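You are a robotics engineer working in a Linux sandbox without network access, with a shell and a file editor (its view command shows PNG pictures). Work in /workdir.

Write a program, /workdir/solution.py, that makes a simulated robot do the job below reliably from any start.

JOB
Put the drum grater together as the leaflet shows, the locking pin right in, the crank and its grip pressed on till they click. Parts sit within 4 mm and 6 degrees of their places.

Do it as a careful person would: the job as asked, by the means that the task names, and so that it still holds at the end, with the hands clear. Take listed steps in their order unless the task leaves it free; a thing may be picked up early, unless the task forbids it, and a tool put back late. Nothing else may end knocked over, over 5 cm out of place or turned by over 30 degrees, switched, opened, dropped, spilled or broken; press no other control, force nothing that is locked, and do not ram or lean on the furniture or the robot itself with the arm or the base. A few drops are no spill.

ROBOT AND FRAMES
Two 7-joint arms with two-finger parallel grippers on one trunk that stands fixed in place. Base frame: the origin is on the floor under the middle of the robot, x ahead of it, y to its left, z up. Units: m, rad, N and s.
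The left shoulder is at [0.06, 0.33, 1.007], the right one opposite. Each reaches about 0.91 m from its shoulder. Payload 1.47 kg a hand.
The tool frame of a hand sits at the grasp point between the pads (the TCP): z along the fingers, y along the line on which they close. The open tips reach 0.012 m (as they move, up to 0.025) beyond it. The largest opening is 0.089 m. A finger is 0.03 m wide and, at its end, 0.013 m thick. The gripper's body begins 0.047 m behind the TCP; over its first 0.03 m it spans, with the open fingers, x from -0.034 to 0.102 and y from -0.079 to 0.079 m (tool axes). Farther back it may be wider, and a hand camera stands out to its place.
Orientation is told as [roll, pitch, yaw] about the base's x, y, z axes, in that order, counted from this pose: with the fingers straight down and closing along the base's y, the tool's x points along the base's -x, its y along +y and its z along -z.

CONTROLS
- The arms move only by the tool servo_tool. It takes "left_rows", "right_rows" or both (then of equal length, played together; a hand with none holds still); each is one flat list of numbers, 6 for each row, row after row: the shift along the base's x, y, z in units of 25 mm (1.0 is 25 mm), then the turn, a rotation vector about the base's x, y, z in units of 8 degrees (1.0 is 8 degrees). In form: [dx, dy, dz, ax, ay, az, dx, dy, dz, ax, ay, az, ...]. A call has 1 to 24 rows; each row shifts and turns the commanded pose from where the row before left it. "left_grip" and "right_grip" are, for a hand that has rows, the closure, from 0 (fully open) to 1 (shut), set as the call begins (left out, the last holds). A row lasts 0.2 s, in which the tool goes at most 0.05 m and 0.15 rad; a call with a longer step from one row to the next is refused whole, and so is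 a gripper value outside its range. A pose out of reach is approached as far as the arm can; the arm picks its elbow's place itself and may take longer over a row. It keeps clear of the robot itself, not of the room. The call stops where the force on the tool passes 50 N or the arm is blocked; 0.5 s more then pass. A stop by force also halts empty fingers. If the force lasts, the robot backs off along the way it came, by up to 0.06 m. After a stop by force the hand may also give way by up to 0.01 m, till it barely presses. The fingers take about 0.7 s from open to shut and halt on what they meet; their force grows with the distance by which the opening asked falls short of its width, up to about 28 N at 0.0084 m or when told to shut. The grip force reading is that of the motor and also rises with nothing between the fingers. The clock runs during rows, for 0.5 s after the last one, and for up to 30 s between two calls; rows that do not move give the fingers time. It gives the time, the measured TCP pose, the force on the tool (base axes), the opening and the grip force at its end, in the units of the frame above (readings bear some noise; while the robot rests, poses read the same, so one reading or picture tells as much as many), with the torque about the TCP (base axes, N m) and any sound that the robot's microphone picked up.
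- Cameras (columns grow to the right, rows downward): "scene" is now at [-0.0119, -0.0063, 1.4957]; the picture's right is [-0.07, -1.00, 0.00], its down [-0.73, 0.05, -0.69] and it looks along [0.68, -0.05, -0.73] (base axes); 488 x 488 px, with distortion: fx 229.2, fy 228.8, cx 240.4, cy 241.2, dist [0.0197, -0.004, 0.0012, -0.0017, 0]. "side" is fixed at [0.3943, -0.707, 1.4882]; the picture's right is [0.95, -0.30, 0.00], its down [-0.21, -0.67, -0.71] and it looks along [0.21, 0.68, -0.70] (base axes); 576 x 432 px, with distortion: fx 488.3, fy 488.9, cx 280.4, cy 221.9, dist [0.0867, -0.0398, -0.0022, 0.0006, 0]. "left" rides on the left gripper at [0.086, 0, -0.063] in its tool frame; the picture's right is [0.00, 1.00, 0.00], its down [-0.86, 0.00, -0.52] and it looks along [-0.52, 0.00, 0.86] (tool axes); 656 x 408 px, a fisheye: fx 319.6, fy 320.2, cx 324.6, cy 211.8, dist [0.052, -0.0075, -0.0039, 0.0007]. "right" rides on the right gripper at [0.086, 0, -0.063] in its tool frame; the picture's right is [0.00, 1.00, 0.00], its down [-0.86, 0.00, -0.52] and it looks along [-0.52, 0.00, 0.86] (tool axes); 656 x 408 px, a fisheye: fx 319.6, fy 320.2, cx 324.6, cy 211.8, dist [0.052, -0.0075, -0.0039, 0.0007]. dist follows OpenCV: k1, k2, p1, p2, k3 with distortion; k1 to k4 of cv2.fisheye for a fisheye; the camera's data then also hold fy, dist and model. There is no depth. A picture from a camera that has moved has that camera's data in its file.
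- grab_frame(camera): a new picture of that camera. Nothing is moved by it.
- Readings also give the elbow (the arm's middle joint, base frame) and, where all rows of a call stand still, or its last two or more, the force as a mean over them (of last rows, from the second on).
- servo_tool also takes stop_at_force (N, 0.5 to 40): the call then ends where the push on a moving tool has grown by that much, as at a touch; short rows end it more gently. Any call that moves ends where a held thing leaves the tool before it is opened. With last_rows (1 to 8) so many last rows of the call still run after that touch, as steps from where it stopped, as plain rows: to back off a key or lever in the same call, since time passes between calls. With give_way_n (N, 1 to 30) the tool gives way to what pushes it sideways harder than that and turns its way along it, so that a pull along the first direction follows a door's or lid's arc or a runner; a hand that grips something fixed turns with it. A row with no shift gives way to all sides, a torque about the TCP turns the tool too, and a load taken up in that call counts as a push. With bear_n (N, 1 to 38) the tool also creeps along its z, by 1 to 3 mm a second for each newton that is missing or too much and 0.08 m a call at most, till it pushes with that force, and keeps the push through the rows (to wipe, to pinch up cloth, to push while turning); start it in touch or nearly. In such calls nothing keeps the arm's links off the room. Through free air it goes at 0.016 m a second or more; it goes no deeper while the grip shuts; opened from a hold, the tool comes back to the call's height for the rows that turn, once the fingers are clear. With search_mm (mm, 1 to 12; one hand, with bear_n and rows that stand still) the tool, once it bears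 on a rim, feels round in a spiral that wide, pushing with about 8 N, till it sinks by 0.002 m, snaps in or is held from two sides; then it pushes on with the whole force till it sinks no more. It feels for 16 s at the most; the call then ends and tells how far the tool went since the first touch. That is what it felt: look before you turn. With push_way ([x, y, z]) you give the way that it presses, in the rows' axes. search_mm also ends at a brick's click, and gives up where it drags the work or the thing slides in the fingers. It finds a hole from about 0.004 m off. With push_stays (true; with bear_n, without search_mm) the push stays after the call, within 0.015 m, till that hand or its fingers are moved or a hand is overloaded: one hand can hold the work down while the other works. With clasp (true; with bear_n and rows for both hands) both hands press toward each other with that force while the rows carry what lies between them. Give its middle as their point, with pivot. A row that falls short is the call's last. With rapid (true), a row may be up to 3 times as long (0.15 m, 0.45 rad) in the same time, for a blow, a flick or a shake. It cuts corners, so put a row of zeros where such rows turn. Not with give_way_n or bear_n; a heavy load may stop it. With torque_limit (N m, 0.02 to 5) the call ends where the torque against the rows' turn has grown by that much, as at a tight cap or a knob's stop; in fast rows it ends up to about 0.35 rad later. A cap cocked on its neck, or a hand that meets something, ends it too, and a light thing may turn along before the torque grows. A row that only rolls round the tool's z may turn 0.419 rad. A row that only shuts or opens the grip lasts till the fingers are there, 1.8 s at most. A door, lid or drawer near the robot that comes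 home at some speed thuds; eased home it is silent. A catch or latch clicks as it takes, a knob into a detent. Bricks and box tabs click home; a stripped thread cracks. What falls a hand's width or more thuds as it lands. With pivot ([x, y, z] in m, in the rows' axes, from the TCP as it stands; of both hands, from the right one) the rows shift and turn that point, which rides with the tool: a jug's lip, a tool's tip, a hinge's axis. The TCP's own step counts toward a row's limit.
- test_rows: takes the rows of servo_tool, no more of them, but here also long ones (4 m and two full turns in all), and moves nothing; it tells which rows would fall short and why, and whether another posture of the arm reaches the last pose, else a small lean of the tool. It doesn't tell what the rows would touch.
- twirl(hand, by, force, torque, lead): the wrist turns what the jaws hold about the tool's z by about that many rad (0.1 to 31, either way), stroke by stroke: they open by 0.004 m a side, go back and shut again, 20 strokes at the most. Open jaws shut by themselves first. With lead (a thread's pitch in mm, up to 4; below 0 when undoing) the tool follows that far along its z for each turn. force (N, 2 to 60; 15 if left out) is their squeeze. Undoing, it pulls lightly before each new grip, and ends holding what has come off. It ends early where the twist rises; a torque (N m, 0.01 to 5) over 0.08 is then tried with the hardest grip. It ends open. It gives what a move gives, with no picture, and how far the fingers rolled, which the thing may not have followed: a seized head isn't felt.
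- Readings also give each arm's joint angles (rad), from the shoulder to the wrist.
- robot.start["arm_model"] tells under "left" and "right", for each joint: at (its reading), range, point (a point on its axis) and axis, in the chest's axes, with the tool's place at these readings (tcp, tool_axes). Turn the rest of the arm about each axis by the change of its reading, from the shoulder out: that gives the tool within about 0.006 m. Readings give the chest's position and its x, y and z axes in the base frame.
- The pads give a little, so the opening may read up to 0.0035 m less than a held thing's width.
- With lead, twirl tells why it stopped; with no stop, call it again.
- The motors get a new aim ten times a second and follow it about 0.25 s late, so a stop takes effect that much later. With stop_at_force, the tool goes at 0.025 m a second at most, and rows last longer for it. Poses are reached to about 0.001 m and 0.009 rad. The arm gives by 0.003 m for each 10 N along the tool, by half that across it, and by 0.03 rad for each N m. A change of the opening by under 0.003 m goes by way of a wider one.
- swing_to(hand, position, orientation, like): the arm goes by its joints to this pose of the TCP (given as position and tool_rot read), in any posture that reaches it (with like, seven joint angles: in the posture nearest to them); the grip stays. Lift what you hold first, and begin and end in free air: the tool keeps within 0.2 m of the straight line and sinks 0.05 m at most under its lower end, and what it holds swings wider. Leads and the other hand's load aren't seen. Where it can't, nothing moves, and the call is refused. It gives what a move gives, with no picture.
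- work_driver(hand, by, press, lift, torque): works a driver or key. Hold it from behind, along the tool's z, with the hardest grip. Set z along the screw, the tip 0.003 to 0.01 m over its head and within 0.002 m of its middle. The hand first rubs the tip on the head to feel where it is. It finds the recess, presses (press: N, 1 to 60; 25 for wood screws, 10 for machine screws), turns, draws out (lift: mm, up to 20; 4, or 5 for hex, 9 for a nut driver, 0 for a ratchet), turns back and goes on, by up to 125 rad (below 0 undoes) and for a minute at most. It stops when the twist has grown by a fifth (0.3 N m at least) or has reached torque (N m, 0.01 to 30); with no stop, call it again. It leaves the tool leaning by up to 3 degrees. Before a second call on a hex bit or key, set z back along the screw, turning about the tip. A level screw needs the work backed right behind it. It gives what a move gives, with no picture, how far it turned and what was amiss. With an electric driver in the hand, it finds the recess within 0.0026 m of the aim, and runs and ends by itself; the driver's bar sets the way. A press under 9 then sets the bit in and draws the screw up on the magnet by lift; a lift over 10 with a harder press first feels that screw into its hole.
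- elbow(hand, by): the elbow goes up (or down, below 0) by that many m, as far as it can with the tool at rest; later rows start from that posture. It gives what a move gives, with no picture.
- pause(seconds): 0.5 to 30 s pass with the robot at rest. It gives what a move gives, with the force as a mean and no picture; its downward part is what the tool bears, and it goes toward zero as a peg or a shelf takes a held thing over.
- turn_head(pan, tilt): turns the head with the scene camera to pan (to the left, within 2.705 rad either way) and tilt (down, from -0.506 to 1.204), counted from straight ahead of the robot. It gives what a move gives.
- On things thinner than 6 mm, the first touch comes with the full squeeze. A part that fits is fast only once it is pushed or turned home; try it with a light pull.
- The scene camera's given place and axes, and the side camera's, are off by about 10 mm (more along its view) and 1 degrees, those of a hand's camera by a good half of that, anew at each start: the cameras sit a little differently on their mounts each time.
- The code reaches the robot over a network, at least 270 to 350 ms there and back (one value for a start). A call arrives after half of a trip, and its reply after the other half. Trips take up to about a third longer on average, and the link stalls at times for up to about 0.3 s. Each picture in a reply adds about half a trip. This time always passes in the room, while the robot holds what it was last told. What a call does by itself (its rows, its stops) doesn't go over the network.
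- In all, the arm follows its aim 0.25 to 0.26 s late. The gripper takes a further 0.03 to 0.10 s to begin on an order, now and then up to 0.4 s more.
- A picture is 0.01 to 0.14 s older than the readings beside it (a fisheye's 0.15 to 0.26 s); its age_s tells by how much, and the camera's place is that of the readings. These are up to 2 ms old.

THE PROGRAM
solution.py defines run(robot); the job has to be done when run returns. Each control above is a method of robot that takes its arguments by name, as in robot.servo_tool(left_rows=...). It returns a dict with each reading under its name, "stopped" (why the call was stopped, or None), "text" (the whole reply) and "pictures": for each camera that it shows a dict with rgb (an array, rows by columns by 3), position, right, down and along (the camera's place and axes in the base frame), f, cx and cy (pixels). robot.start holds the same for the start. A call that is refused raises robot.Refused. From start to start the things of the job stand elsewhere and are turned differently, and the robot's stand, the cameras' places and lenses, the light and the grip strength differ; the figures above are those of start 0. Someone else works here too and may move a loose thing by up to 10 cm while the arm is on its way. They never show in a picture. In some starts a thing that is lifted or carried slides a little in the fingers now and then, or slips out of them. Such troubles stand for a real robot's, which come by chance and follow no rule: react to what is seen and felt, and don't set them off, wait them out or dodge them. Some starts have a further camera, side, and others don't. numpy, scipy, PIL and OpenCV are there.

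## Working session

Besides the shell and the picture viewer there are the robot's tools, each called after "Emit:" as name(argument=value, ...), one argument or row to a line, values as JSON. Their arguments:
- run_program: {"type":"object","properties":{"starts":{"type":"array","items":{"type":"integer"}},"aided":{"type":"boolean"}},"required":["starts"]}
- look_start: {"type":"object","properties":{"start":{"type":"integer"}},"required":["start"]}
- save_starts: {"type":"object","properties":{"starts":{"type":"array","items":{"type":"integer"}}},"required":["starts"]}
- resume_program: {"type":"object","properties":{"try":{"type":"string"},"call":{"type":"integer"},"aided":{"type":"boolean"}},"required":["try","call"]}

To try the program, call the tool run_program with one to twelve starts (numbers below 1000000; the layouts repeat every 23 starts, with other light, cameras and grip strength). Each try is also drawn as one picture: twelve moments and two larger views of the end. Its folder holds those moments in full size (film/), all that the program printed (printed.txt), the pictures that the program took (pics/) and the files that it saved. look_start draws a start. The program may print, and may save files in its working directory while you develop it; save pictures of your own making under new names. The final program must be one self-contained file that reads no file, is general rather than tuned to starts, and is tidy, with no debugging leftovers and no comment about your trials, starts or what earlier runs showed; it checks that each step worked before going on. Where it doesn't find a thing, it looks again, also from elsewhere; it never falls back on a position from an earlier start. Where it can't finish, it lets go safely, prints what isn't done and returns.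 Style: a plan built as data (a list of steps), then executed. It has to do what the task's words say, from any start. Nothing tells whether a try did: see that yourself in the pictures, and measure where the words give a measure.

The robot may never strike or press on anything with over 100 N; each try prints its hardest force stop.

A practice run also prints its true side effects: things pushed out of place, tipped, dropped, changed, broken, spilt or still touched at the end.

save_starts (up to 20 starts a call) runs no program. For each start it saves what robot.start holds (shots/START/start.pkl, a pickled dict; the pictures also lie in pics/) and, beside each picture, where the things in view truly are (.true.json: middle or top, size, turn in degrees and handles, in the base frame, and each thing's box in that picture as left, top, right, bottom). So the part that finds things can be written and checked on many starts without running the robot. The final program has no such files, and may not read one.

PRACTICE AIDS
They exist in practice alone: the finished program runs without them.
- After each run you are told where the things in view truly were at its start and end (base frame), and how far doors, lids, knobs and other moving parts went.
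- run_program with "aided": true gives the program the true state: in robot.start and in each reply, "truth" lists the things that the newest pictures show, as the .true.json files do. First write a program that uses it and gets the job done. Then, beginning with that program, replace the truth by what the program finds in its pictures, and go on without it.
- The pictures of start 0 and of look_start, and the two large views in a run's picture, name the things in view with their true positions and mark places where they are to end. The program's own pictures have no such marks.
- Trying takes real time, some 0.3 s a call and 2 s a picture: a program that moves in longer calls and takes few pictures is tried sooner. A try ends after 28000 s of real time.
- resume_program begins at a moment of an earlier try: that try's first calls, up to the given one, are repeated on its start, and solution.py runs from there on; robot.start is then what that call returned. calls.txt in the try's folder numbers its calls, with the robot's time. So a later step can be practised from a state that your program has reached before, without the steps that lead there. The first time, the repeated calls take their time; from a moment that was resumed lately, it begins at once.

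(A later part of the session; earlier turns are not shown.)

```bash
cd /workdir; cat src/f_*.py src/g_*.py
```

```text
# ------------------------------------------------------------------- scene

TRAYS = ("left tray", "right tray")
SURE = 0.6
BELIEVABLE = 0.42
PLAUSIBLE = 0.33
SLIDES = [at(x, 0, z) @ ry(pitch) for x, z, pitch in ((0, 0, 0), (6, 0, 0), (-6, 0, 0), (0, 6, 0), (0, -5, 0), (0, 12, 0),
                                                      (0, 0, 8), (0, 0, -8), (0, 0, 18), (0, 0, -18))]
SKEWS = [at(0, 0, z) @ rx(roll) @ ry(pitch) for z in (0, 6) for roll, pitch in (
    (0, 0), (8, 0), (-8, 0), (16, 0), (-16, 0), (24, 0), (-24, 0), (0, 30), (0, -30), (0, 45), (0, -45))]


def shape_of(name):
    return SHAPES[name.split()[-1]]


def nearest_views(views, point, count=5):
    showing = [view for view in views if view.shows(view.pixel(point[None]))[0]] or views
    return sorted(showing, key=lambda view: length(view.eye - point))[:count]


def merit(part, guess):
    return guess.score * (0.5 + 0.5 * min(1, tinted(part, guess.pose, guess.views) / 0.7))


class Scene:
    """Where everything is believed to be.

    poses: the things on the table; views: the pictures that showed them there; seats: the fitted parts,
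    in the foot's frame; marks: the first sightings, which the cameras are calibrated on;
    handled: the parts that may no longer lie the way they were laid out.
    """

    def __init__(self, mounts):
        self.mounts = mounts
        self.poses = {}
        self.views = {}
        self.seats = {}
        self.marks = {}
        self.handled = set()
        self.close_ups = Counter()
        self.footprints = []
        self.cradles = []

    def loose(self):
        return [name for name in PARTS if name in self.poses and name != "foot" and name not in self.seats]

    def pose(self, name):
        return self.poses["foot"] @ self.seats[name] if name in self.seats else self.poses[name]

    def clouds(self, skip=()):
        clouds = {name: apply(self.pose(name), shape_of(name).cloud)
                  for name in {*self.poses, *self.seats} if name not in skip}
        return {name: cloud[cloud[:, 2] > TABLE + 2 * TRAY_FLOOR] if name in TRAYS else cloud
                for name, cloud in clouds.items()}

    def beyond_rim(self, places):
        """The distance of places from the nearest tray's rim; below 0 on a tray."""
        distances = []
        for name in TRAYS:
            pose = self.poses[name]
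            outside = np.abs((places - pose[:2, 3]) @ pose[:2, :2]) - [0.111, 0.151]
            distances.append(np.linalg.norm(np.maximum(outside, 0), axis=-1) + np.minimum(outside.max(-1), 0))
        return np.min(distances, 0) - 0.017

    def floor(self, places):
        return TABLE + TRAY_FLOOR * (self.beyond_rim(places) < 0)

    def on_table(self, places):
        """How far places lie inside the hull of all that was seen standing on the table."""
        hull = cv2.convexHull(np.vstack(self.footprints).astype(np.float32))
        return np.array([cv2.pointPolygonTest(hull, (float(x), float(y)), True) for x, y in places])

    def covers(self, skip, held=()):
        """The triangles that may hide a part: the assembly's, and those of held (name, pose) pairs."""
        pairs = [(name, self.pose(name)) for name in ("foot", *self.seats) if name not in skip] + list(held)
        return np.vstack([apply(pose, SHAPES[name].triangles) for name, pose in pairs if not SHAPES[name].clear]
                         + [np.zeros((0, 3, 3))])

    def take_in(self, views):
        """Finds the trays, the leaflet and the foot, and calibrates the cameras on them."""
        atlas = Atlas(views, (0.3, -0.75), (1.15, 0.65), 5 * MM)
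        level, ahead = np.zeros(atlas.size, int), atlas.places()[..., 0]
        trays = [pose for _, pose in atlas.match(SHAPES["tray"], UPRIGHT, 180, level, ahead < 0.95, 2)]
        behind = ahead - np.mean([pose[0, 3] for pose in trays]) - 0.24
        found = dict(zip(TRAYS, sorted(trays, key=lambda pose: -pose[1, 3])))
        found["foot"] = atlas.match(SHAPES["foot"], UPRIGHT, 360, level, behind < -0.03, 1)[0][1]
        guesses = {name: Guess(shape_of(name), pose, views) for name, pose in found.items()}
        fit(list(guesses.values()), (8, 8, 6, 4, 3, 2, 1.5), self.mounts)
        pose = atlas.match(SHAPES["leaflet"], rz(-20), 40, level, np.abs(behind) < 0.13, 1)[0][1]
        guesses["leaflet"] = Guess(SHAPES["leaflet"], pose, views)
        fit([guesses["leaflet"]], (8, 6, 4, 3, 2))
        for view in views:
            view.remask()
        for name, guess in guesses.items():
            if guess.score < BELIEVABLE:
                raise Setback(f"the {name} was not found")
        for name, guess in guesses.items():
            self.poses[name], self.views[name] = guess.pose, views

    def calibrate(self, views):
        """Refines the cameras and all poses together, and notes the table's known extent."""
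        self.marks = {name: Guess(shape_of(name), pose, nearest_views(views, pose[:3, 3], 8))
                      for name, pose in self.poses.items() if name != "leaflet"}
        fit(list(self.marks.values()), (2, 1.5, 1.1, 0.9), self.mounts)
        for name, guess in self.marks.items():
            self.poses[name] = guess.pose
            cloud = apply(guess.pose, guess.shape.cloud)
            self.footprints.append(cloud[cloud[:, 2] < TABLE + 0.015, :2])
        self.cradles = [self.poses[name][:2, 3] for name in ("drum", "grip") if name in self.poses]

    def recalibrate(self, name, view):
        """Adds one of a camera's first near views to the calibration, if its part has not moved yet."""
        mark = self.marks.get(name)
        if mark and self.close_ups[view.hand] < 3 and apart(mark.pose, self.poses[name])[0] < 3 * MM:
            self.close_ups[view.hand] += 1
            mark.views.append(view)
            fit(list(self.marks.values()), (3, 2, 1.3, 0.9), self.mounts)

    def atlas(self, views, around=None, reach=0.15):
        far = self.poses["leaflet"][0, 3] + 0.1
        low, high = ((0.33, -0.72), (far, 0.66)) if around is None else (around[:2] - reach, around[:2] + reach)
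        return Atlas(views, low, high, 2.5 * MM)

    def candidates(self, name, atlas, rests):
        """Poses in which the part might lie in one of these ways, going by the atlas."""
        part, places = PARTS[name], np.dstack([atlas.places(), np.zeros(atlas.size)])
        local = apply(inv(self.poses["leaflet"]), places)
        allowed = (local[..., 0] < 0) | (np.abs(local[..., 1]) > 0.21)
        floors = (self.beyond_rim(places[..., :2]) < 0).astype(int)
        on_foot = np.all(np.abs(apply(inv(self.poses["foot"]), places)[..., :2]) < [0.1, 0.065], -1)
        if name in self.handled:
            floors[on_foot] = 4
        elif name != "foot":
            allowed &= ~on_foot
        found = []
        for rest, span in rests:
            near_colour = True
            if part.colour:
                height = np.mean(apply(rest, np.array(part.cores) * MM)[:, 2])
                painted = (atlas.painted(part.colour, TABLE + height) > 0.45).astype(np.uint8)
                near_colour = cv2.dilate(painted, np.ones((int(2 * part.shape.radius / atlas.cell),) * 2)) > 0
            found += [pose for score, pose in atlas.match(part.shape, rest, span, floors, allowed & near_colour, 6)
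                      if score > 0]
        return found

    def best_fit(self, name, poses, views):
        """The best of these poses once fitted, with the part's doubles ruled in or out."""
        part = PARTS[name]

        def fitted(guesses, blurs):
            for guess in guesses:
                fit([guess], blurs)
            return guesses

        guesses = [Guess(part.shape, pose, nearest_views(views, apply(pose, part.shape.middle))) for pose in poses]
        guesses = sorted(fitted(guesses, (4, 2.5, 1.5, 1)), key=lambda guess: -merit(part, guess))
        if not guesses:
            return Guess(part.shape, None, [])
        leaning = [replace(guess, pose=shifted(guess.pose, UP * lift), slack=(20, 20, 5, 6, 6, 20))
                   for guess in guesses[:3] for lift in (0, 7 * MM) if name in self.handled]
        best = max(guesses[:1] + fitted(leaning, (5, 4, 3, 2, 1.3, 1)),
                   key=lambda guess: merit(part, guess) + 0.04 * (guess is guesses[0]))
        doubles = [best.pose @ turned for turned in part.doubles]
        doubles = [pose for pose in doubles if abs(part.bottom(pose) - part.bottom(best.pose)) < 5 * MM and pose[2, 2] > -0.7]
        if not doubles:
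            return best
        return max(fitted([replace(best, pose=pose) for pose in (best.pose, *doubles)], (2, 1.3, 0.9, 0.9)),
                   key=lambda guess: guess.evidence + hollowness(part, guess.pose, guess.views))

    def search(self, name, atlas, poses):
        """The best fit of a loose part, at these poses or elsewhere: as laid out, or else as it may have fallen."""
        part = PARTS[name]
        best = self.best_fit(name, poses + self.candidates(name, atlas, part.rests), atlas.views)
        if name in self.handled or merit(part, best) < BELIEVABLE or (self.marks and merit(part, best) < SURE):
            fallen = self.best_fit(name, self.candidates(name, atlas, part.falls), atlas.views)
            if merit(part, fallen) > merit(part, best) + 0.08 * (name not in self.handled):
                self.handled.add(name)
                return fallen
        return best

    def find(self, name, atlas):
        """Searches the atlas for a loose part, and gives the merit of what it finds."""
        best = self.search(name, atlas, [self.poses.pop(name)] if name in self.poses else [])
        if merit(PARTS[name], best) < BELIEVABLE:
            return 0
        self.poses[name], self.views[name] = best.pose, atlas.views
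        return merit(PARTS[name], best)

    def in_place(self, name, view):
        """The part's fit to a view where it is believed to lie, and whether that bears the belief out."""
        guess = Guess(SHAPES[name], self.poses[name], [view], slack=(1.5, 1.5, 0.01, 0.01, 0.01, 1.5))
        fit([guess], (5, 3, 2, 1.3, 1))
        return guess, merit(PARTS[name], guess) > PLAUSIBLE and apart(guess.pose, self.poses[name])[0] < 4 * MM

    def confirm(self, name, view):
        """Refines a part's pose from a near view, and tells whether it lies about where it was."""
        part, before = PARTS[name], self.poses[name]
        still, unmoved = self.in_place(name, view)
        if not unmoved or merit(part, still) < SURE:
            best = self.search(name, self.atlas([view], before[:3, 3]), [still.pose])
            if merit(part, best) < PLAUSIBLE:
                raise Setback(f"the {name} is not where it was")
            if not unmoved or merit(part, best) > merit(part, still) + 0.1:
                self.poses[name], self.views[name] = best.pose, [view]
                return False
        self.recalibrate(name, view)
        self.views[name] = self.views[name] + [view]
        self.poses[name] = self.best_fit(name, [before], self.views[name]).pose
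        return apart(self.poses[name], before)[1] < 15

    def fit_held(self, name, hold, view):
        """The part's pose in the tool frame, and the fit's merit; it may have slid between the pads."""
        part = PARTS[name]
        pads = np.array([0, 0, tip_depth(view.opening) - 0.012])

        def fitted(slides, slack):
            guesses = [Guess(part.shape, view.tool @ about(pads, slide) @ hold, [view], slack, view.tool[:3, :3],
                             pivot=apply(inv(hold), pads)) for slide in slides]
            fit(guesses, (6, 4, 3, 2, 1.3, 1))
            return max(guesses, key=lambda guess: guess.score)

        best = fitted(SLIDES[:1], (1.5, 0.5, 0.6, 0.7, 1.5, 1))
        for slides, slack in ((SLIDES, (2, 0.5, 2, 0.7, 2, 1)), (SKEWS, (3, 3, 3, 3, 3, 3))):
            if slides is SLIDES or best.score < 0.5:
                rival = fitted(slides, slack)
                best = rival if rival.score > best.score + 0.05 else best
        return inv(view.tool) @ best.pose, merit(part, best)

    def refit_foot(self, view):
        """Finds the foot again after it was slid to about where it is believed to be."""
        near = [self.poses["foot"] @ about([0.024, 0, 0], rz(yaw)) for yaw in (0, -6, 6)]
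        guesses = [Guess(SHAPES["foot"], pose, [view]) for pose in near]
        fit(guesses, (8, 6, 4, 3, 2, 1.3, 1))
        best = max(guesses, key=lambda guess: guess.score)
        if best.score < BELIEVABLE:
            raise Setback("the foot is not where it was slid to")
        self.poses["foot"], self.views["foot"] = best.pose, [view]

    def fit_assembly(self, views, held=(), skip=(), starts=None, slack=(2, 2, 0.01, 0.01, 0.01, 1)):
        """Refines the foot's pose from the foot and all that is on it, and tells whether they show."""
        members = {"foot": np.eye(4), **self.seats}
        shape = Shape(*[apply(seat, rings) for name, seat in members.items() for rings in SHAPES[name].lofts
                        if name not in skip and not SHAPES[name].clear], step=3.5 * MM)
        guesses = [Guess(shape, pose, views, slack, covers=self.covers(members, held))
                   for pose in starts or [self.poses["foot"]]]
        fit(guesses, (5, 3, 2, 1.3, 1))
        best = max(guesses, key=lambda guess: guess.score)
        if best.score > PLAUSIBLE:
            self.poses["foot"] = best.pose
        return best.score > PLAUSIBLE

    def find_assembly(self, atlas):
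        """Searches the atlas for the foot with what is on it."""
        views = nearest_views(atlas.views, self.poses["foot"][:3, 3], 4)
        starts = [self.poses["foot"], *self.candidates("foot", atlas, PARTS["foot"].rests)[:2]]
        if not self.fit_assembly(views, starts=starts, slack=Guess.slack):
            raise Setback("the foot was not found")
        self.views["foot"] = atlas.views

    def measure(self, name, starts, views, play, held=()):
        """The best fit of a part on the assembly, from these poses; play: its freedom in the foot's axes."""
        part, covers = PARTS[name], self.covers([name], held)
        play = play if part.hinge is None else (play[0], 0.5, 0.5, 8, 0.5, 0.5)
        guesses = [Guess(part.shape, pose, views, play, self.poses["foot"][:3, :3], covers, part.hinge)
                   for pose in starts]
        if len(guesses) > 4:
            fit(guesses, (6, 4))
            guesses = guesses[:1] + sorted(guesses[1:], key=lambda guess: -guess.score)[:3]
        fit(guesses, (4, 3, 2, 1.3, 1))
        return max(guesses, key=lambda guess: guess.score + 0.03 * (guess is guesses[0]))

    def seat(self, step):
        return self.pose(step.on) @ step.seat

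    def way(self, step):
        return self.poses["foot"][:3, :3] @ step.way

    def sight_seat(self, step, view, held):
        """Where a view shows the step's seat to be, going by the part that it is on, which may lean."""
        if not self.fit_assembly([view], held):
            raise Setback("the foot is not where it was")
        base = self.measure(step.on, [self.pose(step.on)], [view], (1.2, 1.2, 0.01, 0.2, 0.2, 1.5), held)
        return base.pose @ step.seat if base.score > BELIEVABLE else self.seat(step)

    def sight_part(self, step, views):
        """The pose that fits a part best in its seat or on the way in, how far off it is, and its merit."""
        name, part = step.part, PARTS[step.part]
        self.fit_assembly(views, [(name, self.seat(step))] * (part.hinge is None), [name])
        seat = self.seat(step)
        starts = [shifted(seat, -self.way(step) * back * MM) for back in range(0, int(step.mouth) + 1, 5)]
        if part.hinge is not None:
            starts = [start @ twin for start in starts[:3:2] for twin in part.twins]
        best = self.measure(name, starts, views, (*np.where(step.way, 2.5, 0.8), 1.5, 1.5, 1.5))
        return best.pose, length(best.centre - replace(best, pose=seat).centre), merit(part, best)

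# --------------------------------------------------------------------- rig

FINGERS_DOWN = np.diag([-1.0, 1.0, -1.0])


class Rig:
    """The robot's controls in terms of poses.

    aim: each hand's commanded pose; holds: the width that a hand has between its fingers;
    clicked: the parts that were heard to click.
    """

    def __init__(self, robot):
        self.robot, self.reading = robot, robot.start
        self.holds, self.pressed, self.clicked = {}, None, set()
        self.aim = {hand: self.pose(hand) for hand in HANDS}
        self.mounts = {hand: np.eye(4) for hand in HANDS}

    def pose(self, hand):
        turned = Rotation.from_euler("xyz", self.reading[hand + "_tool_rot"]).as_matrix()
        return frame(self.reading[hand + "_position"], turned @ FINGERS_DOWN)

    def opening(self, hand):
        return min(OPEN, max(0, self.reading[hand + "_grip_width"]))

    def twist(self, hand):
        return np.degrees(self.reading[hand + "_joint angles"][6])

    def force(self, hand):
        return np.array(self.reading[hand + "_ft_force"])

    def call(self, control, **arguments):
        """Runs a control, and tells whether it was stopped early."""
        try:
            self.reading = getattr(self.robot, control)(**arguments)
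        except self.robot.Refused as refusal:
            raise Setback(f"{control} was refused: {refusal}") from None
        if any(text.startswith("heard") and ("snap" in text or "click" in text)
               for text in self.reading["text"].splitlines()):
            self.clicked.add(self.pressed)
        return self.reading["stopped"]

    def listen_for(self, name):
        """From now on a click is taken to be this part's."""
        self.pressed = name
        self.clicked.discard(name)

    def rows(self, hand, poses):
        return [float(value) for before, after in zip([self.aim[hand], *poses], poses)
                for value in np.r_[(after - before)[:3, 3] / 0.025, rotvec(after @ inv(before)) / np.radians(8)]]

    def follow(self, paths, opening=None, **options):
        """Plays a path for each given hand together, and tells why they stopped, if they did."""
        count = max(len(poses) for poses in paths.values())
        paths = {hand: [*poses, *[poses[-1]] * (count - len(poses))] for hand, poses in paths.items()}
        if opening is not None:
            options.update({hand + "_grip": float(np.clip(1 - opening / OPEN, 0, 1)) for hand in paths})
        for first in range(0, count, 24):
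            piece = {hand: poses[first:first + 24] for hand, poses in paths.items()}
            stopped = self.call("servo_tool", **{hand + "_rows": self.rows(hand, piece[hand]) for hand in piece},
                                **options)
            yielding = stopped or "bear_n" in options or "give_way_n" in options
            for hand in HANDS if stopped else piece:
                self.aim[hand] = self.pose(hand) if yielding else piece[hand][-1]
            self.check_holds()
            if stopped:
                return stopped
        return None

    def check_holds(self):
        for hand, width in self.holds.items():
            if self.opening(hand) < width - GIVE or f"({hand} hand): the held thing left" in str(self.reading["stopped"]):
                del self.holds[hand]
                raise Setback(f"the part slipped in the {hand} hand")

    def go(self, hand, goal, step=0.02, **options):
        return self.follow({hand: line(self.aim[hand], goal, step)}, **options)

    def stay(self, hand, rows=1, **options):
        return self.follow({hand: [self.aim[hand]] * rows}, **options)

    def reaches(self, hand, poses):
        picked = np.unique(np.linspace(0, len(poses) - 1, 24).round().astype(int))
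        try:
            reply = self.robot.test_rows(**{hand + "_rows": self.rows(hand, [poses[i] for i in picked])})
        except self.robot.Refused:
            return False
        return "fall short" not in reply["text"]

    def raise_elbow(self, hand):
        """Lifts an elbow that has drifted aside, so that the arm stays above what stands beside the robot."""
        _, lean, swivel = self.reading[hand + "_joint angles"][:3]
        if abs(swivel) > 0.7 or abs(np.sin(lean) * np.sin(swivel)) > 0.12:
            self.call("elbow", hand=hand, by=0.3)

    def wound(self, hand):
        return abs(self.reading[hand + "_joint angles"][2]) > 1.6

    def unwind(self, hand, pose):
        """Takes the pose by the joints, in the arm's plain elbow-up posture, if there is a way."""
        angles = Rotation.from_matrix(pose[:3, :3] @ FINGERS_DOWN).as_euler("xyz")
        with suppress(Setback):
            self.call("swing_to", hand=hand, position=pose[:3, 3].tolist(), orientation=angles.tolist(),
                      like=[0, 0, 0, 1.87, 0, 1.27, float(np.radians(wrist(hand, pose)[1]))])
        self.aim[hand] = self.pose(hand)

    def look(self, *hands):
        """A view from each given hand, once the arms have settled."""
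        self.call("pause", seconds=0.5)
        self.check_holds()
        views = []
        for hand in hands:
            self.aim[hand] = self.pose(hand)
            views.append(self.view(hand, self.robot.grab_frame(camera=hand)))
        return views

    def view(self, hand, reply):
        return View(reply["pictures"][hand], hand, self.pose(hand), self.opening(hand), self.mounts)
```

```bash
cd /workdir; cat src/h_*.py
```

```text
# ----------------------------------------------------------------- planner

STANDOFF = 65
LIFT = 0.02


@dataclass
class Move:
    """A hand's way of taking a part to a target; entry leads from there back to where it lines up.

    final: the target is the part's seat; tips: the part will tip over from there into a rest.
    """
    part: str
    hand: str
    grasp: Grasp
    target: np.ndarray
    entry: np.ndarray
    cost: float = 0
    blockers: set = frozenset()
    sweep: list = ()
    final: bool = False
    tips: bool = False


def backed(poses, millimetres):
    return poses @ at(0, 0, -millimetres)


def hindrance(blockers):
    """The price of moving things out of the way first; it is higher for those that may roll."""
    return sum(15 if PARTS[name].twins is SPINS else 6 for name in blockers)


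def worst_strain(hand, *poses):
    return np.max([strain(hand, each) for each in poses], 0)


def cheapest(costs, count):
    return np.argsort(costs)[:min(count, np.isfinite(costs).sum())]


def prospects(part, poses, goals, hands, final):
    """About what it costs to take a part on from each of these poses to the best of the goals."""
    best = np.full(len(poses), np.inf)
    for hand in hands:
        costs = np.where(part.rough & final, np.inf, part.costs + strain(hand, goals[:, None] @ part.tools).min(0))
        usable = cheapest(costs + tilt_cost(part.tools[:, :3, 2] @ poses[0, 2, :3]), 40)
        picks = poses[:, None] @ part.tools[usable]
        costs = costs[usable] + worst_strain(hand, picks, backed(picks, STANDOFF))
        best = np.minimum(best, costs.min(1, initial=np.inf))
    return best


class Planner:
    """Chooses hands, grasps, spots and routes that are in reach and clear of everything."""

    def __init__(self, scene):
        self.scene = scene
        self.failures = Counter()

    def hits(self, sweep, clouds, close=()):
        """The things that a sweep comes too near; those named close may be passed narrowly."""
        def margin(name):
            return MM * (1.2 if name in close else 15 if name == "leaflet" else 3 if name in TRAYS else 6)
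        return {name for name, cloud in clouds.items() if gap(sweep, cloud, margin(name)) < margin(name)}

    def scrapes(self, hand, pose, width):
        return lowest(arm_sweep(hand, [pose], width)) < self.scene.floor(pose[:2, 3]) + MM

    def pick_sweep(self, hand, pose, grasp):
        return (arm_sweep(hand, [backed(pose, back) for back in (STANDOFF, 40, 20, 0)], grasp.opening)
                + arm_sweep(hand, [shifted(pose, UP * LIFT)], grasp.width))

    def choose(self, name, pose, targets, prices, entry, hands=HANDS, fixed=(), accept=None, final=False):
        """The cheapest move of a part from a pose to one of the targets."""
        part, scene = PARTS[name], self.scene
        clouds, assembly = scene.clouds(skip=[name]), ["foot", *scene.seats]
        movable = set(scene.loose()) - {name, *fixed}
        grasps, picks, options = part.grasps, pose @ part.tools, []
        for hand in hands:
            costs = part.costs + worst_strain(hand, picks, backed(picks, STANDOFF), shifted(picks, UP * LIFT))
            costs += [4 * self.failures[hand, id(grasp)] for grasp in grasps]
            costs[part.rough & final] = np.inf
            usable = cheapest(costs + tilt_cost(targets[:, 2, :3] @ part.tools[:, :3, 2].T).min(0), 150)
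            places = targets @ part.tools[usable, None]
            twists = np.abs(wrist(hand, places)[1] - wrist(hand, picks[usable, None])[1])
            total = (costs[usable, None] + prices + 0.003 * twists
                     + worst_strain(hand, places, shifted(places, entry), backed(places, 40)))
            options += [(total[g, t], hand, usable[g], t) for g in range(len(usable)) for t in cheapest(total[g], 60)]

        @cache
        def picking(hand, g):
            sweep = self.pick_sweep(hand, picks[g], grasps[g])
            if self.scrapes(hand, picks[g], grasps[g].width) or gap(sweep[:2], apply(pose, part.shape.cloud)) < MM:
                return {name}, []
            return self.hits(sweep, clouds, close=assembly), sweep

        best, tried, refused = None, 0, set()
        for cost, hand, g, t in sorted(options):
            if (best and cost >= best.cost) or tried > 400:
                break
            blockers, sweep = picking(hand, g)
            place = targets[t] @ grasps[g].pose
            if t in refused or not blockers <= movable or (best and cost + hindrance(blockers) >= best.cost):
                continue
            tried += 1
            way_in = [shifted(place, entry * share) for share in (0, 0.2, 0.45, 0.7, 1)]
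            way_in += [shifted(way_in[-1], UP * 0.04), backed(place, 20), backed(place, 45)]
            arm = arm_sweep(hand, way_in, grasps[g].width + MM)
            load = part_sweep(part.shape, np.array(way_in[:6]) @ inv(grasps[g].pose))
            blockers = (blockers | self.hits(arm, clouds, close=assembly)
                        | self.hits(load, {other: clouds[other] for other in scene.loose() if other != name}))
            if (not blockers <= movable or (best and cost + hindrance(blockers) >= best.cost)
                    or self.scrapes(hand, place, grasps[g].width)):
                continue
            if accept and not accept(targets[t]):
                refused.add(t)
                tried += 5
                continue
            best = Move(name, hand, grasps[g], targets[t], entry, cost + hindrance(blockers), blockers,
                        sweep + arm + load, final)
        return best

    def to_seat(self, step, pose, twins=None):
        """The move that takes a part from this pose straight to its seat."""
        targets = self.scene.seat(step) @ np.array(twins or PARTS[step.part].twins)
        return self.choose(step.part, pose, targets, 0, -self.scene.way(step) * step.run * MM, step.hands, final=True)

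    def spots(self, name, pose, rest, keep_out, tips):
        """Free poses on the table or a tray for a part, with a price for each; what rolls is best kept on a tray."""
        scene = self.scene
        cloud = apply(rest, SHAPES[name].cloud)
        spread = np.hypot(cloud[:, 0], cloud[:, 1])
        base = spread[cloud[:, 2] < 0.012].max() + 0.03 * tips
        places = np.mgrid[0.42:0.8:0.025, -0.55:0.56:0.025].reshape(2, -1).T
        taken = [points[:, :2] for points in scene.clouds(skip=[name, *TRAYS]).values()]
        room = cKDTree(np.vstack(taken + scene.cradles)).query(places)[0] - spread.max()
        prices = (2 * np.maximum(1 - room / 0.09, 0) ** 2 + 8 * np.maximum(places[:, 0] - 0.62, 0)
                  + 2 * np.linalg.norm(places - pose[:2, 3], axis=1)
                  + 2 * (PARTS[name].twins is SPINS) * (scene.beyond_rim(places) > 0))
        free = (room > 0.02) & (np.abs(scene.beyond_rim(places)) > base + 0.008) & (scene.on_table(places) > base)
        outline = np.vstack([apply(rz(yaw), cloud[::7]) for yaw in range(0, 360, 45)])
        found = []
        for i in sorted(np.flatnonzero(free), key=prices.__getitem__):
            spot = np.r_[places[i], scene.floor(places[i])]
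            if len(found) < 50 and all(length(spot - other) > 0.025 + len(found) * MM for other, _ in found) \
                    and gap(keep_out, outline + spot) > 0.015:
                found.append((spot, prices[i]))
        return [(frame(spot) @ rz(yaw) @ rest, price) for spot, price in found for yaw in range(0, 360, 30)]

    def to_spot(self, name, pose, turned, keep_out=(), tips=False, onward=None, **options):
        """The move that takes a part from this pose and sets it down somewhere free, turned so.

        onward: the goals that it is to go on to from there, the hands for that, and whether that is final.
        """
        spots = self.spots(name, pose, PARTS[name].resting(turned), keep_out, tips)
        if not spots:
            return None
        targets, prices = (np.array(column) for column in zip(*spots))
        if onward:
            prices += prospects(PARTS[name], targets, *onward)
        move = self.choose(name, pose, targets, prices, UP * 0.025, **options)
        return move and replace(move, tips=tips)

    def righting(self, name, pose):
        """The move that stands a fallen part up, or brings it a stage nearer to that."""
        part = PARTS[name]
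        for turns, tips in (([rest for rest, _ in part.rests], False), (part.stages, True)):
            moves = [self.to_spot(name, pose, turned, tips=tips) for turned in turns
                     if 20 < angle(turned[2, :3], pose[2, :3]) < 120]
            if any(moves):
                return min(filter(None, moves), key=lambda move: move.cost)
        return None

    def unblocking(self, move, keep_out=(), fixed=()):
        """The move itself if nothing is in its way, else one that clears the way for it."""
        if not move.blockers:
            return move
        name, keep_out, fixed = min(move.blockers), [*keep_out, *move.sweep], [*fixed, move.part]
        aside = self.to_spot(name, self.scene.poses[name], self.scene.poses[name], keep_out, fixed=fixed)
        if aside is None:
            raise Setback(f"the {name} is in the way of the {move.part} and can't be moved")
        return self.unblocking(aside, keep_out, fixed)

    def next_move(self, step):
        """The next move towards seating a part: to its seat, or to where it can be taken anew."""
        name, part, pose = step.part, PARTS[step.part], self.scene.poses[step.part]
        move, rests = self.to_seat(step, pose), [rest for rest, _ in part.rests]

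        def handy(target):
            onward = self.to_seat(step, target)
            return onward is not None and onward.cost < (5 if move else 9)

        if move is None or move.cost > 5 + 3 * bool(move.blockers):
            staged = self.to_spot(name, pose, max(rests, key=lambda rest: rest[2, :3] @ pose[2, :3]), accept=handy,
                                  onward=(self.scene.seat(step) @ np.array(part.twins), step.hands, True))
            if staged and (move is None or staged.cost < move.cost):
                move = staged
        turns = [turned for turned in (*rests, *part.stages) if angle(turned[2, :3], pose[2, :3]) > 20]
        if move is None and turns:
            goals = np.array([frame([0.55, y, TABLE]) @ rz(yaw) @ part.resting(turned)
                              for turned in turns for y in (-0.25, 0.25) for yaw in SQUARE])
            move = self.righting(name, pose) or self.to_spot(
                name, pose, pose, onward=(goals, HANDS, False), accept=lambda target: self.righting(name, target))
        if move is None:
            raise Setback(f"no grasp takes the {name} to its place")
        return self.unblocking(move)

    def awkwardness(self, feet, steps):
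        """How hard the assembly is for the arms with the foot at these poses."""
        total = np.zeros(len(feet))
        for step in steps:
            part = PARTS[step.part]
            tools = (step.home @ np.array(part.twins)[:, None] @ part.tools[part.costs == 0]).reshape(-1, 4, 4)
            tools = tools[tools[:, 2, 2] < -0.85]
            lined_up = shifted(tools, np.multiply(step.way, -step.run * MM))
            for hand in step.hands:
                cost = worst_strain(hand, *(feet[:, None] @ each for each in (tools, lined_up, backed(tools, STANDOFF))))
                total += np.minimum(cost.min(1), 12 if len(step.hands) > 1 else 100) / len(step.hands)
        return total

    def work_spots(self, steps):
        """Poses for the foot between the trays, best first, each with its cost."""
        scene, now = self.scene, self.scene.poses["foot"]
        middle = np.mean([scene.poses[name][1, 3] for name in TRAYS])
        feet = [frame([x, middle + y, TABLE]) @ rz(yaw) for x in np.arange(0.48, 0.72, 0.02)
                for y in np.arange(-0.06, 0.061, 0.02) for yaw in (-110, -100, -90, -80, -70)]
        outline = SHAPES["foot"].lofts[0][0]
        feet = [pose for pose in feet if scene.on_table(apply(pose, outline[::3])[:, :2]).min() > -0.005
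                and scene.beyond_rim(apply(pose, outline)[:, :2]).min() > 0.02]
        costs = self.awkwardness(np.array([now] + feet), steps)
        costs[0] += np.inf if abs(heading(now) + 90) > 24 else 0
        costs[1:] += [1.5 + 3 * apart(now, pose)[0] + abs(heading(pose) + 90) / 30 for pose in feet]
        costs += 10 * np.maximum(0.16 - scene.on_table([pose[:2, 3] for pose in [now] + feet]), 0)
        return sorted(zip(costs, [now] + feet), key=lambda spot: spot[0])

    def foot_move(self, steps):
        """The move that slides the foot to a work spot, and its path; None if it stands well."""
        scene, now = self.scene, self.scene.poses["foot"]
        spots = self.work_spots(steps)
        if spots[0][1] is now:
            return None, []
        clouds, movable = scene.clouds(skip=["foot"]), set(scene.loose())
        outline, best = SHAPES["foot"].lofts[0][0], (None, [])
        for grasps in (KEYS, PARTS["foot"].grasps):
            for cost, goal in spots[:25]:
                if grasps is not KEYS:
                    goal = frame(goal[:3, 3], now[:3, :3])
                for via in (goal, frame(goal[:3, 3], now[:3, :3]), frame(now[:3, 3], goal[:3, :3])):
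                    path = np.array([now] + line(now, via, 0.008, 0.08) + line(via, goal, 0.008, 0.08))
                    rims = np.vstack([apply(pose, outline) for pose in path[2:]])[:, :2]
                    if scene.beyond_rim(rims).min() < min(0.008, scene.beyond_rim(apply(now, outline)[:, :2]).min()):
                        continue
                    price = cost + 0.01 * len(path)
                    for hand, grasp in itertools.product(HANDS, grasps):
                        tools = path @ grasp.pose
                        total = price + grasp.cost + 4 * self.failures[hand, id(grasp)] + worst_strain(
                            hand, tools, backed(tools, STANDOFF)).max()
                        if (total >= (best[0].cost if best[0] else np.inf)
                                or np.abs(np.unwrap(wrist(hand, tools)[1], period=360)).max() > 160
                                or grasps is not KEYS and gap(self.pick_sweep(hand, tools[0], grasp)[:2],
                                                              apply(now, SHAPES["foot"].cloud)) < MM):
                            continue
                        sweep = arm_sweep(hand, tools[::3], grasp.opening) + part_sweep(SHAPES["foot"], path[2::2])
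                        blockers = self.hits(sweep, clouds) - set(TRAYS)
                        total += hindrance(blockers) if blockers <= movable else np.inf
                        if total < (best[0].cost if best[0] else np.inf):
                            best = Move("foot", hand, grasp, goal, UP, total, blockers, sweep, True), path
            if best[0]:
                return best
        raise Setback("the foot can't be brought within reach")

    def routes(self, hand, start, twist, goal, opening, load=None):
        """Paths over the things on the table, the one that suits the wrist first."""
        name, hold = load or (None, None)
        clouds = self.scene.clouds(skip=[name]).values()

        def clearance(poses):
            sweep = arm_sweep(hand, poses, opening) + (part_sweep(SHAPES[name], poses @ hold) if load else [])
            return min([gap(sweep, cloud) for cloud in clouds] + [lowest(sweep) - TABLE])

        def route(long_way):
            tries = []
            for height in np.arange(start[2, 3] if load else max(start[2, 3], goal[2, 3], TABLE + 0.16), 1.25, 0.025):
                up, over = (shifted(pose, UP * max(height - pose[2, 3], 0)) for pose in (start, goal))
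                legs = [pulled_in(hand, leg) for leg in (
                    line(start, up, 0.025), line(up, over, 0.04, 0.135, long_way), line(over, goal, 0.02))]
                room = min(clearance(legs[1]) - 0.02, clearance(np.concatenate([legs[0], legs[2]])) - 0.004)
                tries.append((room - 0.01 * height, np.concatenate(legs)))
                if room > 0 or height > max(start[2, 3], goal[2, 3]) + 0.2:
                    break
            poses = max(tries, key=lambda tried: tried[0])[1]
            return [pose for before, after in zip([start, *poses], poses) for pose in line(before, after, 0.048, 0.145)]

        short = route(False)
        twists = np.unwrap([twist, *wrist(hand, np.array(short))[1]], period=360)
        if abs(twists[-1]) < 184:
            yield short
        if abs(twists[-1]) > 165:
            yield route(True)
        if abs(twists[-1]) >= 184:
            yield short
```

```bash
cd /workdir; sed -n 1,300p src/i_*.py
```

```text
# --------------------------------------------------------------------- job

@dataclass
class Step:
    """One picture of the leaflet.

    seat: where the part (or the hand that presses) ends, in the frame of the part it goes on;
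    way: how it goes in, in the foot's axes;
    run and mouth: mm before the seat where it lines up and where it may first touch;
    force: the push (N) that it may take; play: how far (mm) from its seat it may show;
    until: it is pushed until it is "felt", until it "clicks", or until it is "near" and sinks the rest by itself;
    brace: a part that the other hand holds meanwhile; finish: what the hand does before it lets go.
    """
    part: str
    action: str = "insert"
    on: str = "foot"
    seat: np.ndarray = None
    way: tuple = (0, 0, -1)
    run: float = 0
    mouth: float = 0
    force: float = 7
    play: float = 4
    hands: tuple = HANDS
    until: str = "felt"
    brace: str = None
    finish: str = None

    @property
    def home(self):
        """The seat in the foot's frame."""
        return self.seat if self.on == "foot" else STEPS[self.on].home @ self.seat


PLAN = [
    Step("foot", "slide"),
    Step("tub", seat=at(-58, 0, 16), run=40, mouth=6, force=5),
    Step("column", seat=at(24, 0, 16), run=44, mouth=28),
    Step("housing", on="column", seat=at(0, 0, 64), run=48, mouth=32),
    Step("pin", on="housing", seat=at(0, -15, 15.5) @ rz(90), way=(0, 1, 0), run=72, mouth=47),
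    Step("drum", on="housing", seat=at(0, 0, 65.6), way=(1, 0, 0), run=126, mouth=82, force=5, play=8,
         hands=("left",)),
    Step("crank", on="drum", seat=at(71, 0, -31.3), way=(-1, 0, 0), run=37, mouth=21, force=10, play=7,
         hands=("right",), until="clicks", brace="drum"),
    Step("grip", on="crank", seat=at(20.4, 0, -31), way=(-1, 0, 0), run=38, mouth=22, play=5,
         hands=("right",), until="clicks", finish="hang_crank"),
    Step("drum right in", "press", on="housing", seat=tool(np.array([-82.5, 0, 99]) * MM, 180), way=(1, 0, 0),
         run=22, mouth=14, force=5, hands=("left",)),
    Step("pin right in", "press", on="housing", seat=tool(np.array([0, -75.5, 31]) * MM, -90, -12), way=(0, 1, 0),
         run=20, mouth=14, force=5),
    Step("hopper", on="housing", seat=at(0, 0, 107), run=30, mouth=13, force=6),
    Step("pusher", on="housing", seat=at(0, 0, 88), run=68, mouth=33, force=5, play=6, until="near"),
    Step("last look", "check"),
]
STEPS = {step.part: step for step in PLAN}
FITTINGS = [step for step in PLAN if step.action == "insert"]
ATTEMPTS = 6
NUDGES = np.array([(0, 0), (0, 2), (2, 0), (-2, 0), (0, -2), (0, 4), (2, 2), (-2, 2), (2, -2), (-2, -2)]) * MM


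def seeing(position, azimuth, tilt):
    """The tool pose that puts the hand's camera at this position."""
    pose = tool((0, 0, 0), azimuth, tilt)
    return shifted(pose, position - (pose @ CAMERA)[:3, 3])


def lookouts(*stations):
    """Poses for both hands, from (x, y, z, azimuth, tilt) of the left camera."""
    return [{hand: seeing(np.array([x, y * SIDE[hand], z]), azimuth * SIDE[hand], tilt) for hand in HANDS}
            for x, y, z, azimuth, tilt in stations]


SURVEYS = [
    lookouts((0.56, 0.15, 1.11, -90, 31), (0.72, 0.15, 1.11, -25, 35), (0.72, 0.42, 1.11, 5, 35),
             (0.50, 0.42, 1.11, 15, 35)),
    lookouts((0.48, 0.16, 1.08, -70, 25), (0.66, 0.18, 1.1, -70, 31), (0.75, 0.3, 1.08, -10, 40),
             (0.66, 0.52, 1.08, 30, 40), (0.53, 0.33, 1.08, 0, 30)),
]
HOME = SURVEYS[0][-1]


def other(hand):
    return HANDS[1 - HANDS.index(hand)]


class Job:
    """Carries out the steps.

    loads: by hand, the part it holds and that part's pose in the tool frame;
    started: parts that lie on the assembly but are not home; missed: those that the fingers did not find there;
    passed: the steps done that fit no part.
    """

    def __init__(self, robot):
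        self.rig = Rig(robot)
        self.scene = Scene(self.rig.mounts)
        self.planner = Planner(self.scene)
        self.loads = {}
        self.started = set()
        self.missed = set()
        self.passed = set()
        self.setbacks = Counter()
        self.first_views = [self.rig.view(hand, robot.start) for hand in HANDS]

    # moving about

    def route(self, hand, goal, opening, then=()):
        rig = self.rig
        for poses in self.planner.routes(hand, rig.aim[hand], rig.twist(hand), goal, max(opening, rig.opening(hand)),
                                         self.loads.get(hand)):
            if rig.reaches(hand, [*poses, *then]):
                return poses
        return None

    def unwind(self, hand, twist, opening):
        """Resets the arm's posture, at a place where its upper arm stands upright."""
        rig, aside = self.rig, np.array([0.535, 0.33 * SIDE[hand], 1.02])
        upright = (turn(swing(rig.aim[hand][:3, 2], -UP)) @ rig.aim[hand])[:3, :3]
        retreat = self.route(hand, frame(aside, upright), opening)
        rig.follow({hand: retreat or line(rig.aim[hand], pulled_in(hand, shifted(rig.aim[hand], UP * 0.1)))})
        rig.raise_elbow(hand)
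        rig.unwind(hand, tool(aside, SIDE[hand] * np.clip(twist, -140, 140)))

    def checked_route(self, hand, goal, opening, then=()):
        """A route that the arm can follow, if need be after unwinding it."""
        self.rig.raise_elbow(hand)
        poses = None if self.rig.wound(hand) else self.route(hand, goal, opening, then)
        if poses is None:
            self.unwind(hand, wrist(hand, goal)[1], opening)
            poses = self.route(hand, goal, opening, then)
        if poses is None:
            raise Setback(f"the {hand} arm can't get there")
        return poses

    def travel(self, goals, opening=None, then=()):
        """Takes hands to their goals over everything on the table."""
        paths = {hand: self.checked_route(hand, goal, opening or 0, then) for hand, goal in goals.items()}
        stopped = self.rig.follow(paths, opening)
        for hand, goal in goals.items():
            metres, degrees = apart(self.rig.pose(hand), goal)
            if stopped or metres > 0.02 or degrees > 6:
                raise Setback(f"the {hand} hand did not arrive: {stopped}")

    def go_home(self, *hands):
        away = [hand for hand in hands if apart(self.rig.aim[hand], HOME[hand])[0] > 0.02]
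        for hand in away:
            self.travel({hand: HOME[hand]})

    # looking

    def survey(self, stations):
        """Looks the whole table over with both hands, and gives the merit of each loose part's find."""
        scene, views = self.scene, self.first_views
        self.first_views = []
        for goals in stations:
            self.travel(goals, OPEN)
            views += self.rig.look(*HANDS)
        if not scene.marks:
            scene.take_in(views)
        atlas = scene.atlas(views)
        if scene.marks:
            scene.find_assembly(atlas)
        merits = {name: scene.find(name, atlas) for name in PARTS if name != "foot" and name not in scene.seats}
        if not scene.marks:
            scene.calibrate(views)
        return merits

    def side_views(self, *hands):
        """Two views of the assembly from each hand's own side."""
        views = []
        for hand, way in itertools.product(hands, (-1, 1)):
            self.go_home(other(hand))
            end = rz(90 + 90 * SIDE[hand]) @ seeing(np.array([191, 45 * way, 240]) * MM, 25 * way, -12)
            self.travel({hand: self.scene.poses["foot"] @ at(24, 0, 0) @ end}, OPEN)
            views += self.rig.look(hand)
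        return views

    def inspect(self, step, views, rival=0):
        """Tells whether the views show the part home, and notes if it is partly in; rival: the merit to beat."""
        scene, name = self.scene, step.part
        self.started.discard(name)
        scene.seats.pop(name, None)
        pose, off, belief = scene.sight_part(step, views)
        if belief < max(rival, PLAUSIBLE):
            return False
        if off > step.play * MM or (step.until == "clicks" and name not in self.rig.clicked):
            self.started.add(name)
            scene.poses[name] = pose
            return False
        scene.seats[name] = step.home if PARTS[name].hinge is None else inv(scene.poses["foot"]) @ pose
        scene.poses.pop(name, None)
        return True

    # handling parts

    def hover(self, hand, pose, grasp):
        """Brings the open hand over a part at this pose."""
        goal = pose @ grasp.pose
        self.travel({hand: backed(goal, STANDOFF)}, grasp.opening, [goal])

    def approach(self, move):
        """Brings the hand over the part, and tells whether the part still lies as the move expects."""
        self.go_home(other(move.hand))
        self.hover(move.hand, self.scene.poses[move.part], move.grasp)
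        return self.scene.confirm(move.part, *self.rig.look(move.hand))

    def reach_down(self, hand, goal):
        """Brings the open fingers round a part, and tells whether they got there."""
        rig, start = self.rig, pulled_in(hand, backed(goal, STANDOFF - 10))
        rig.follow({hand: line(rig.aim[hand], start, 0.005, 0.04) + line(start, goal, 0.005)}, stop_at_force=7)
        return apart(rig.pose(hand), goal)[0] < 3.5 * MM

    def key_in(self, hand, goal):
        """Sets the shut fingers into the foot's socket, like a square key, and tells whether they got in."""
        rig = self.rig
        if rig.go(hand, backed(goal, 26), 0.005, stop_at_force=10):
            return False
        rig.stay(hand, 5, bear_n=15, search_mm=3)
        entered = rig.pose(hand)[2, 3] < goal[2, 3] + 4 * MM
        rig.go(hand, backed(rig.aim[hand], 4), 0.002)
        return entered

    def shut(self, hand, name, pose, grasp):
        """Shuts the fingers on the part at this pose, and tells whether they have it and nothing else."""
        rig = self.rig
        for _ in range(2):
            missed = (inv(rig.pose(hand)) @ pose @ grasp.pose)[:3, 3] * [1, 0, 1]
            rig.stay(hand, opening=0)
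            self.scene.handled |= {name} - {"foot"}
            if grasp.fits(rig.opening(hand)):
                self.loads[hand], rig.holds[hand] = (name, frame(missed) @ inv(grasp.pose)), grasp.width
                return True
            rig.stay(hand, opening=grasp.opening)
            rig.go(hand, backed(rig.aim[hand], 1.5))
        return False

    def take(self, move):
        """Takes hold of a loose part. If it is not where it was seen, the hand backs off and finds it again."""
        rig, scene, hand, name, grasp = self.rig, self.scene, move.hand, move.part, move.grasp
        goal = scene.poses[name] @ grasp.pose
        arrived = self.reach_down(hand, goal) if grasp.width else self.key_in(hand, goal)
        if (arrived and scene.in_place(name, *rig.look(hand))[1]
                and (not grasp.width or self.shut(hand, name, scene.poses[name], grasp))):
            return True
        rig.go(hand, pulled_in(hand, backed(goal, STANDOFF)), 0.01)
        rig.go(hand, pulled_in(hand, shifted(rig.aim[hand], UP * 0.06)), opening=OPEN)
        if scene.confirm(name, *rig.look(hand)):
            self.planner.failures[hand, id(grasp)] += 1
        return False

    def take_fitted(self, hand, name, pose, grasp):
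        """Takes hold of a part on the assembly, from just over it."""
        goal = pose @ grasp.pose
        if not (self.reach_down(hand, goal) and self.shut(hand, name, pose, grasp)):
            self.rig.go(hand, backed(goal, STANDOFF), 0.008)
            self.planner.failures[hand, id(grasp)] += 1
            self.missed.add(name)
            raise Setback(f"the fingers did not get round the {name}")

    def carry(self, move):
        goal = move.target @ inv(self.loads[move.hand][1])
        self.travel({move.hand: shifted(goal, move.entry)}, then=[goal])

    def line_up(self, move, step=None):
        """Corrects by sight how the held part stands before its spot, or the step's seat; gives the tool's goal."""
        rig, scene, hand, name = self.rig, self.scene, move.hand, move.part
        target, twin = move.target, step and min(PARTS[name].twins, key=lambda turned: apart(
            scene.seat(step) @ turned, move.target)[1])
        for _ in range(3):
            view, = rig.look(hand)
            hold, score = scene.fit_held(name, self.loads[hand][1], view)
            if score < PLAUSIBLE:
                raise Setback(f"the {name} can't be made out in the fingers")
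            self.loads[hand] = name, hold
            if step:
                target = scene.sight_seat(step, view, [(name, view.tool @ hold)]) @ twin
            goal = target @ inv(hold)
            metres, degrees = apart(rig.aim[hand], shifted(goal, move.entry))
            if metres < 5 * MM and degrees < 4:
                break
            rig.go(hand, shifted(goal, move.entry), 0.005, stop_at_force=10)
        return goal

    def push(self, hand, goal, entry, mouth, beyond, force):
        """Feeds the part in, slowly where it may touch, and tells whether the force stopped it."""
        rig, left, poses = self.rig, length(entry) / MM, []
        while left > -beyond:
            left = max(-beyond, left - (1.5 if abs(left - mouth) < 6 or left < 7 else 5))
            poses.append(shifted(goal, unit(entry) * left * MM))
        return rig.follow({hand: line(rig.aim[hand], shifted(goal, entry), 0.003, 0.03) + poses}, stop_at_force=force)

    def ease(self):
        """Lets the holding hands give way until they barely press."""
        rig = self.rig
        for _ in range(4):
            strained = [hand for hand in self.loads if length(rig.force(hand)) > 3]
            if strained:
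                rig.follow({hand: line(rig.aim[hand], shifted(rig.aim[hand], rig.force(hand) * 0.25 * MM), 0.002)
                            for hand in strained})

    def release(self, hand):
```

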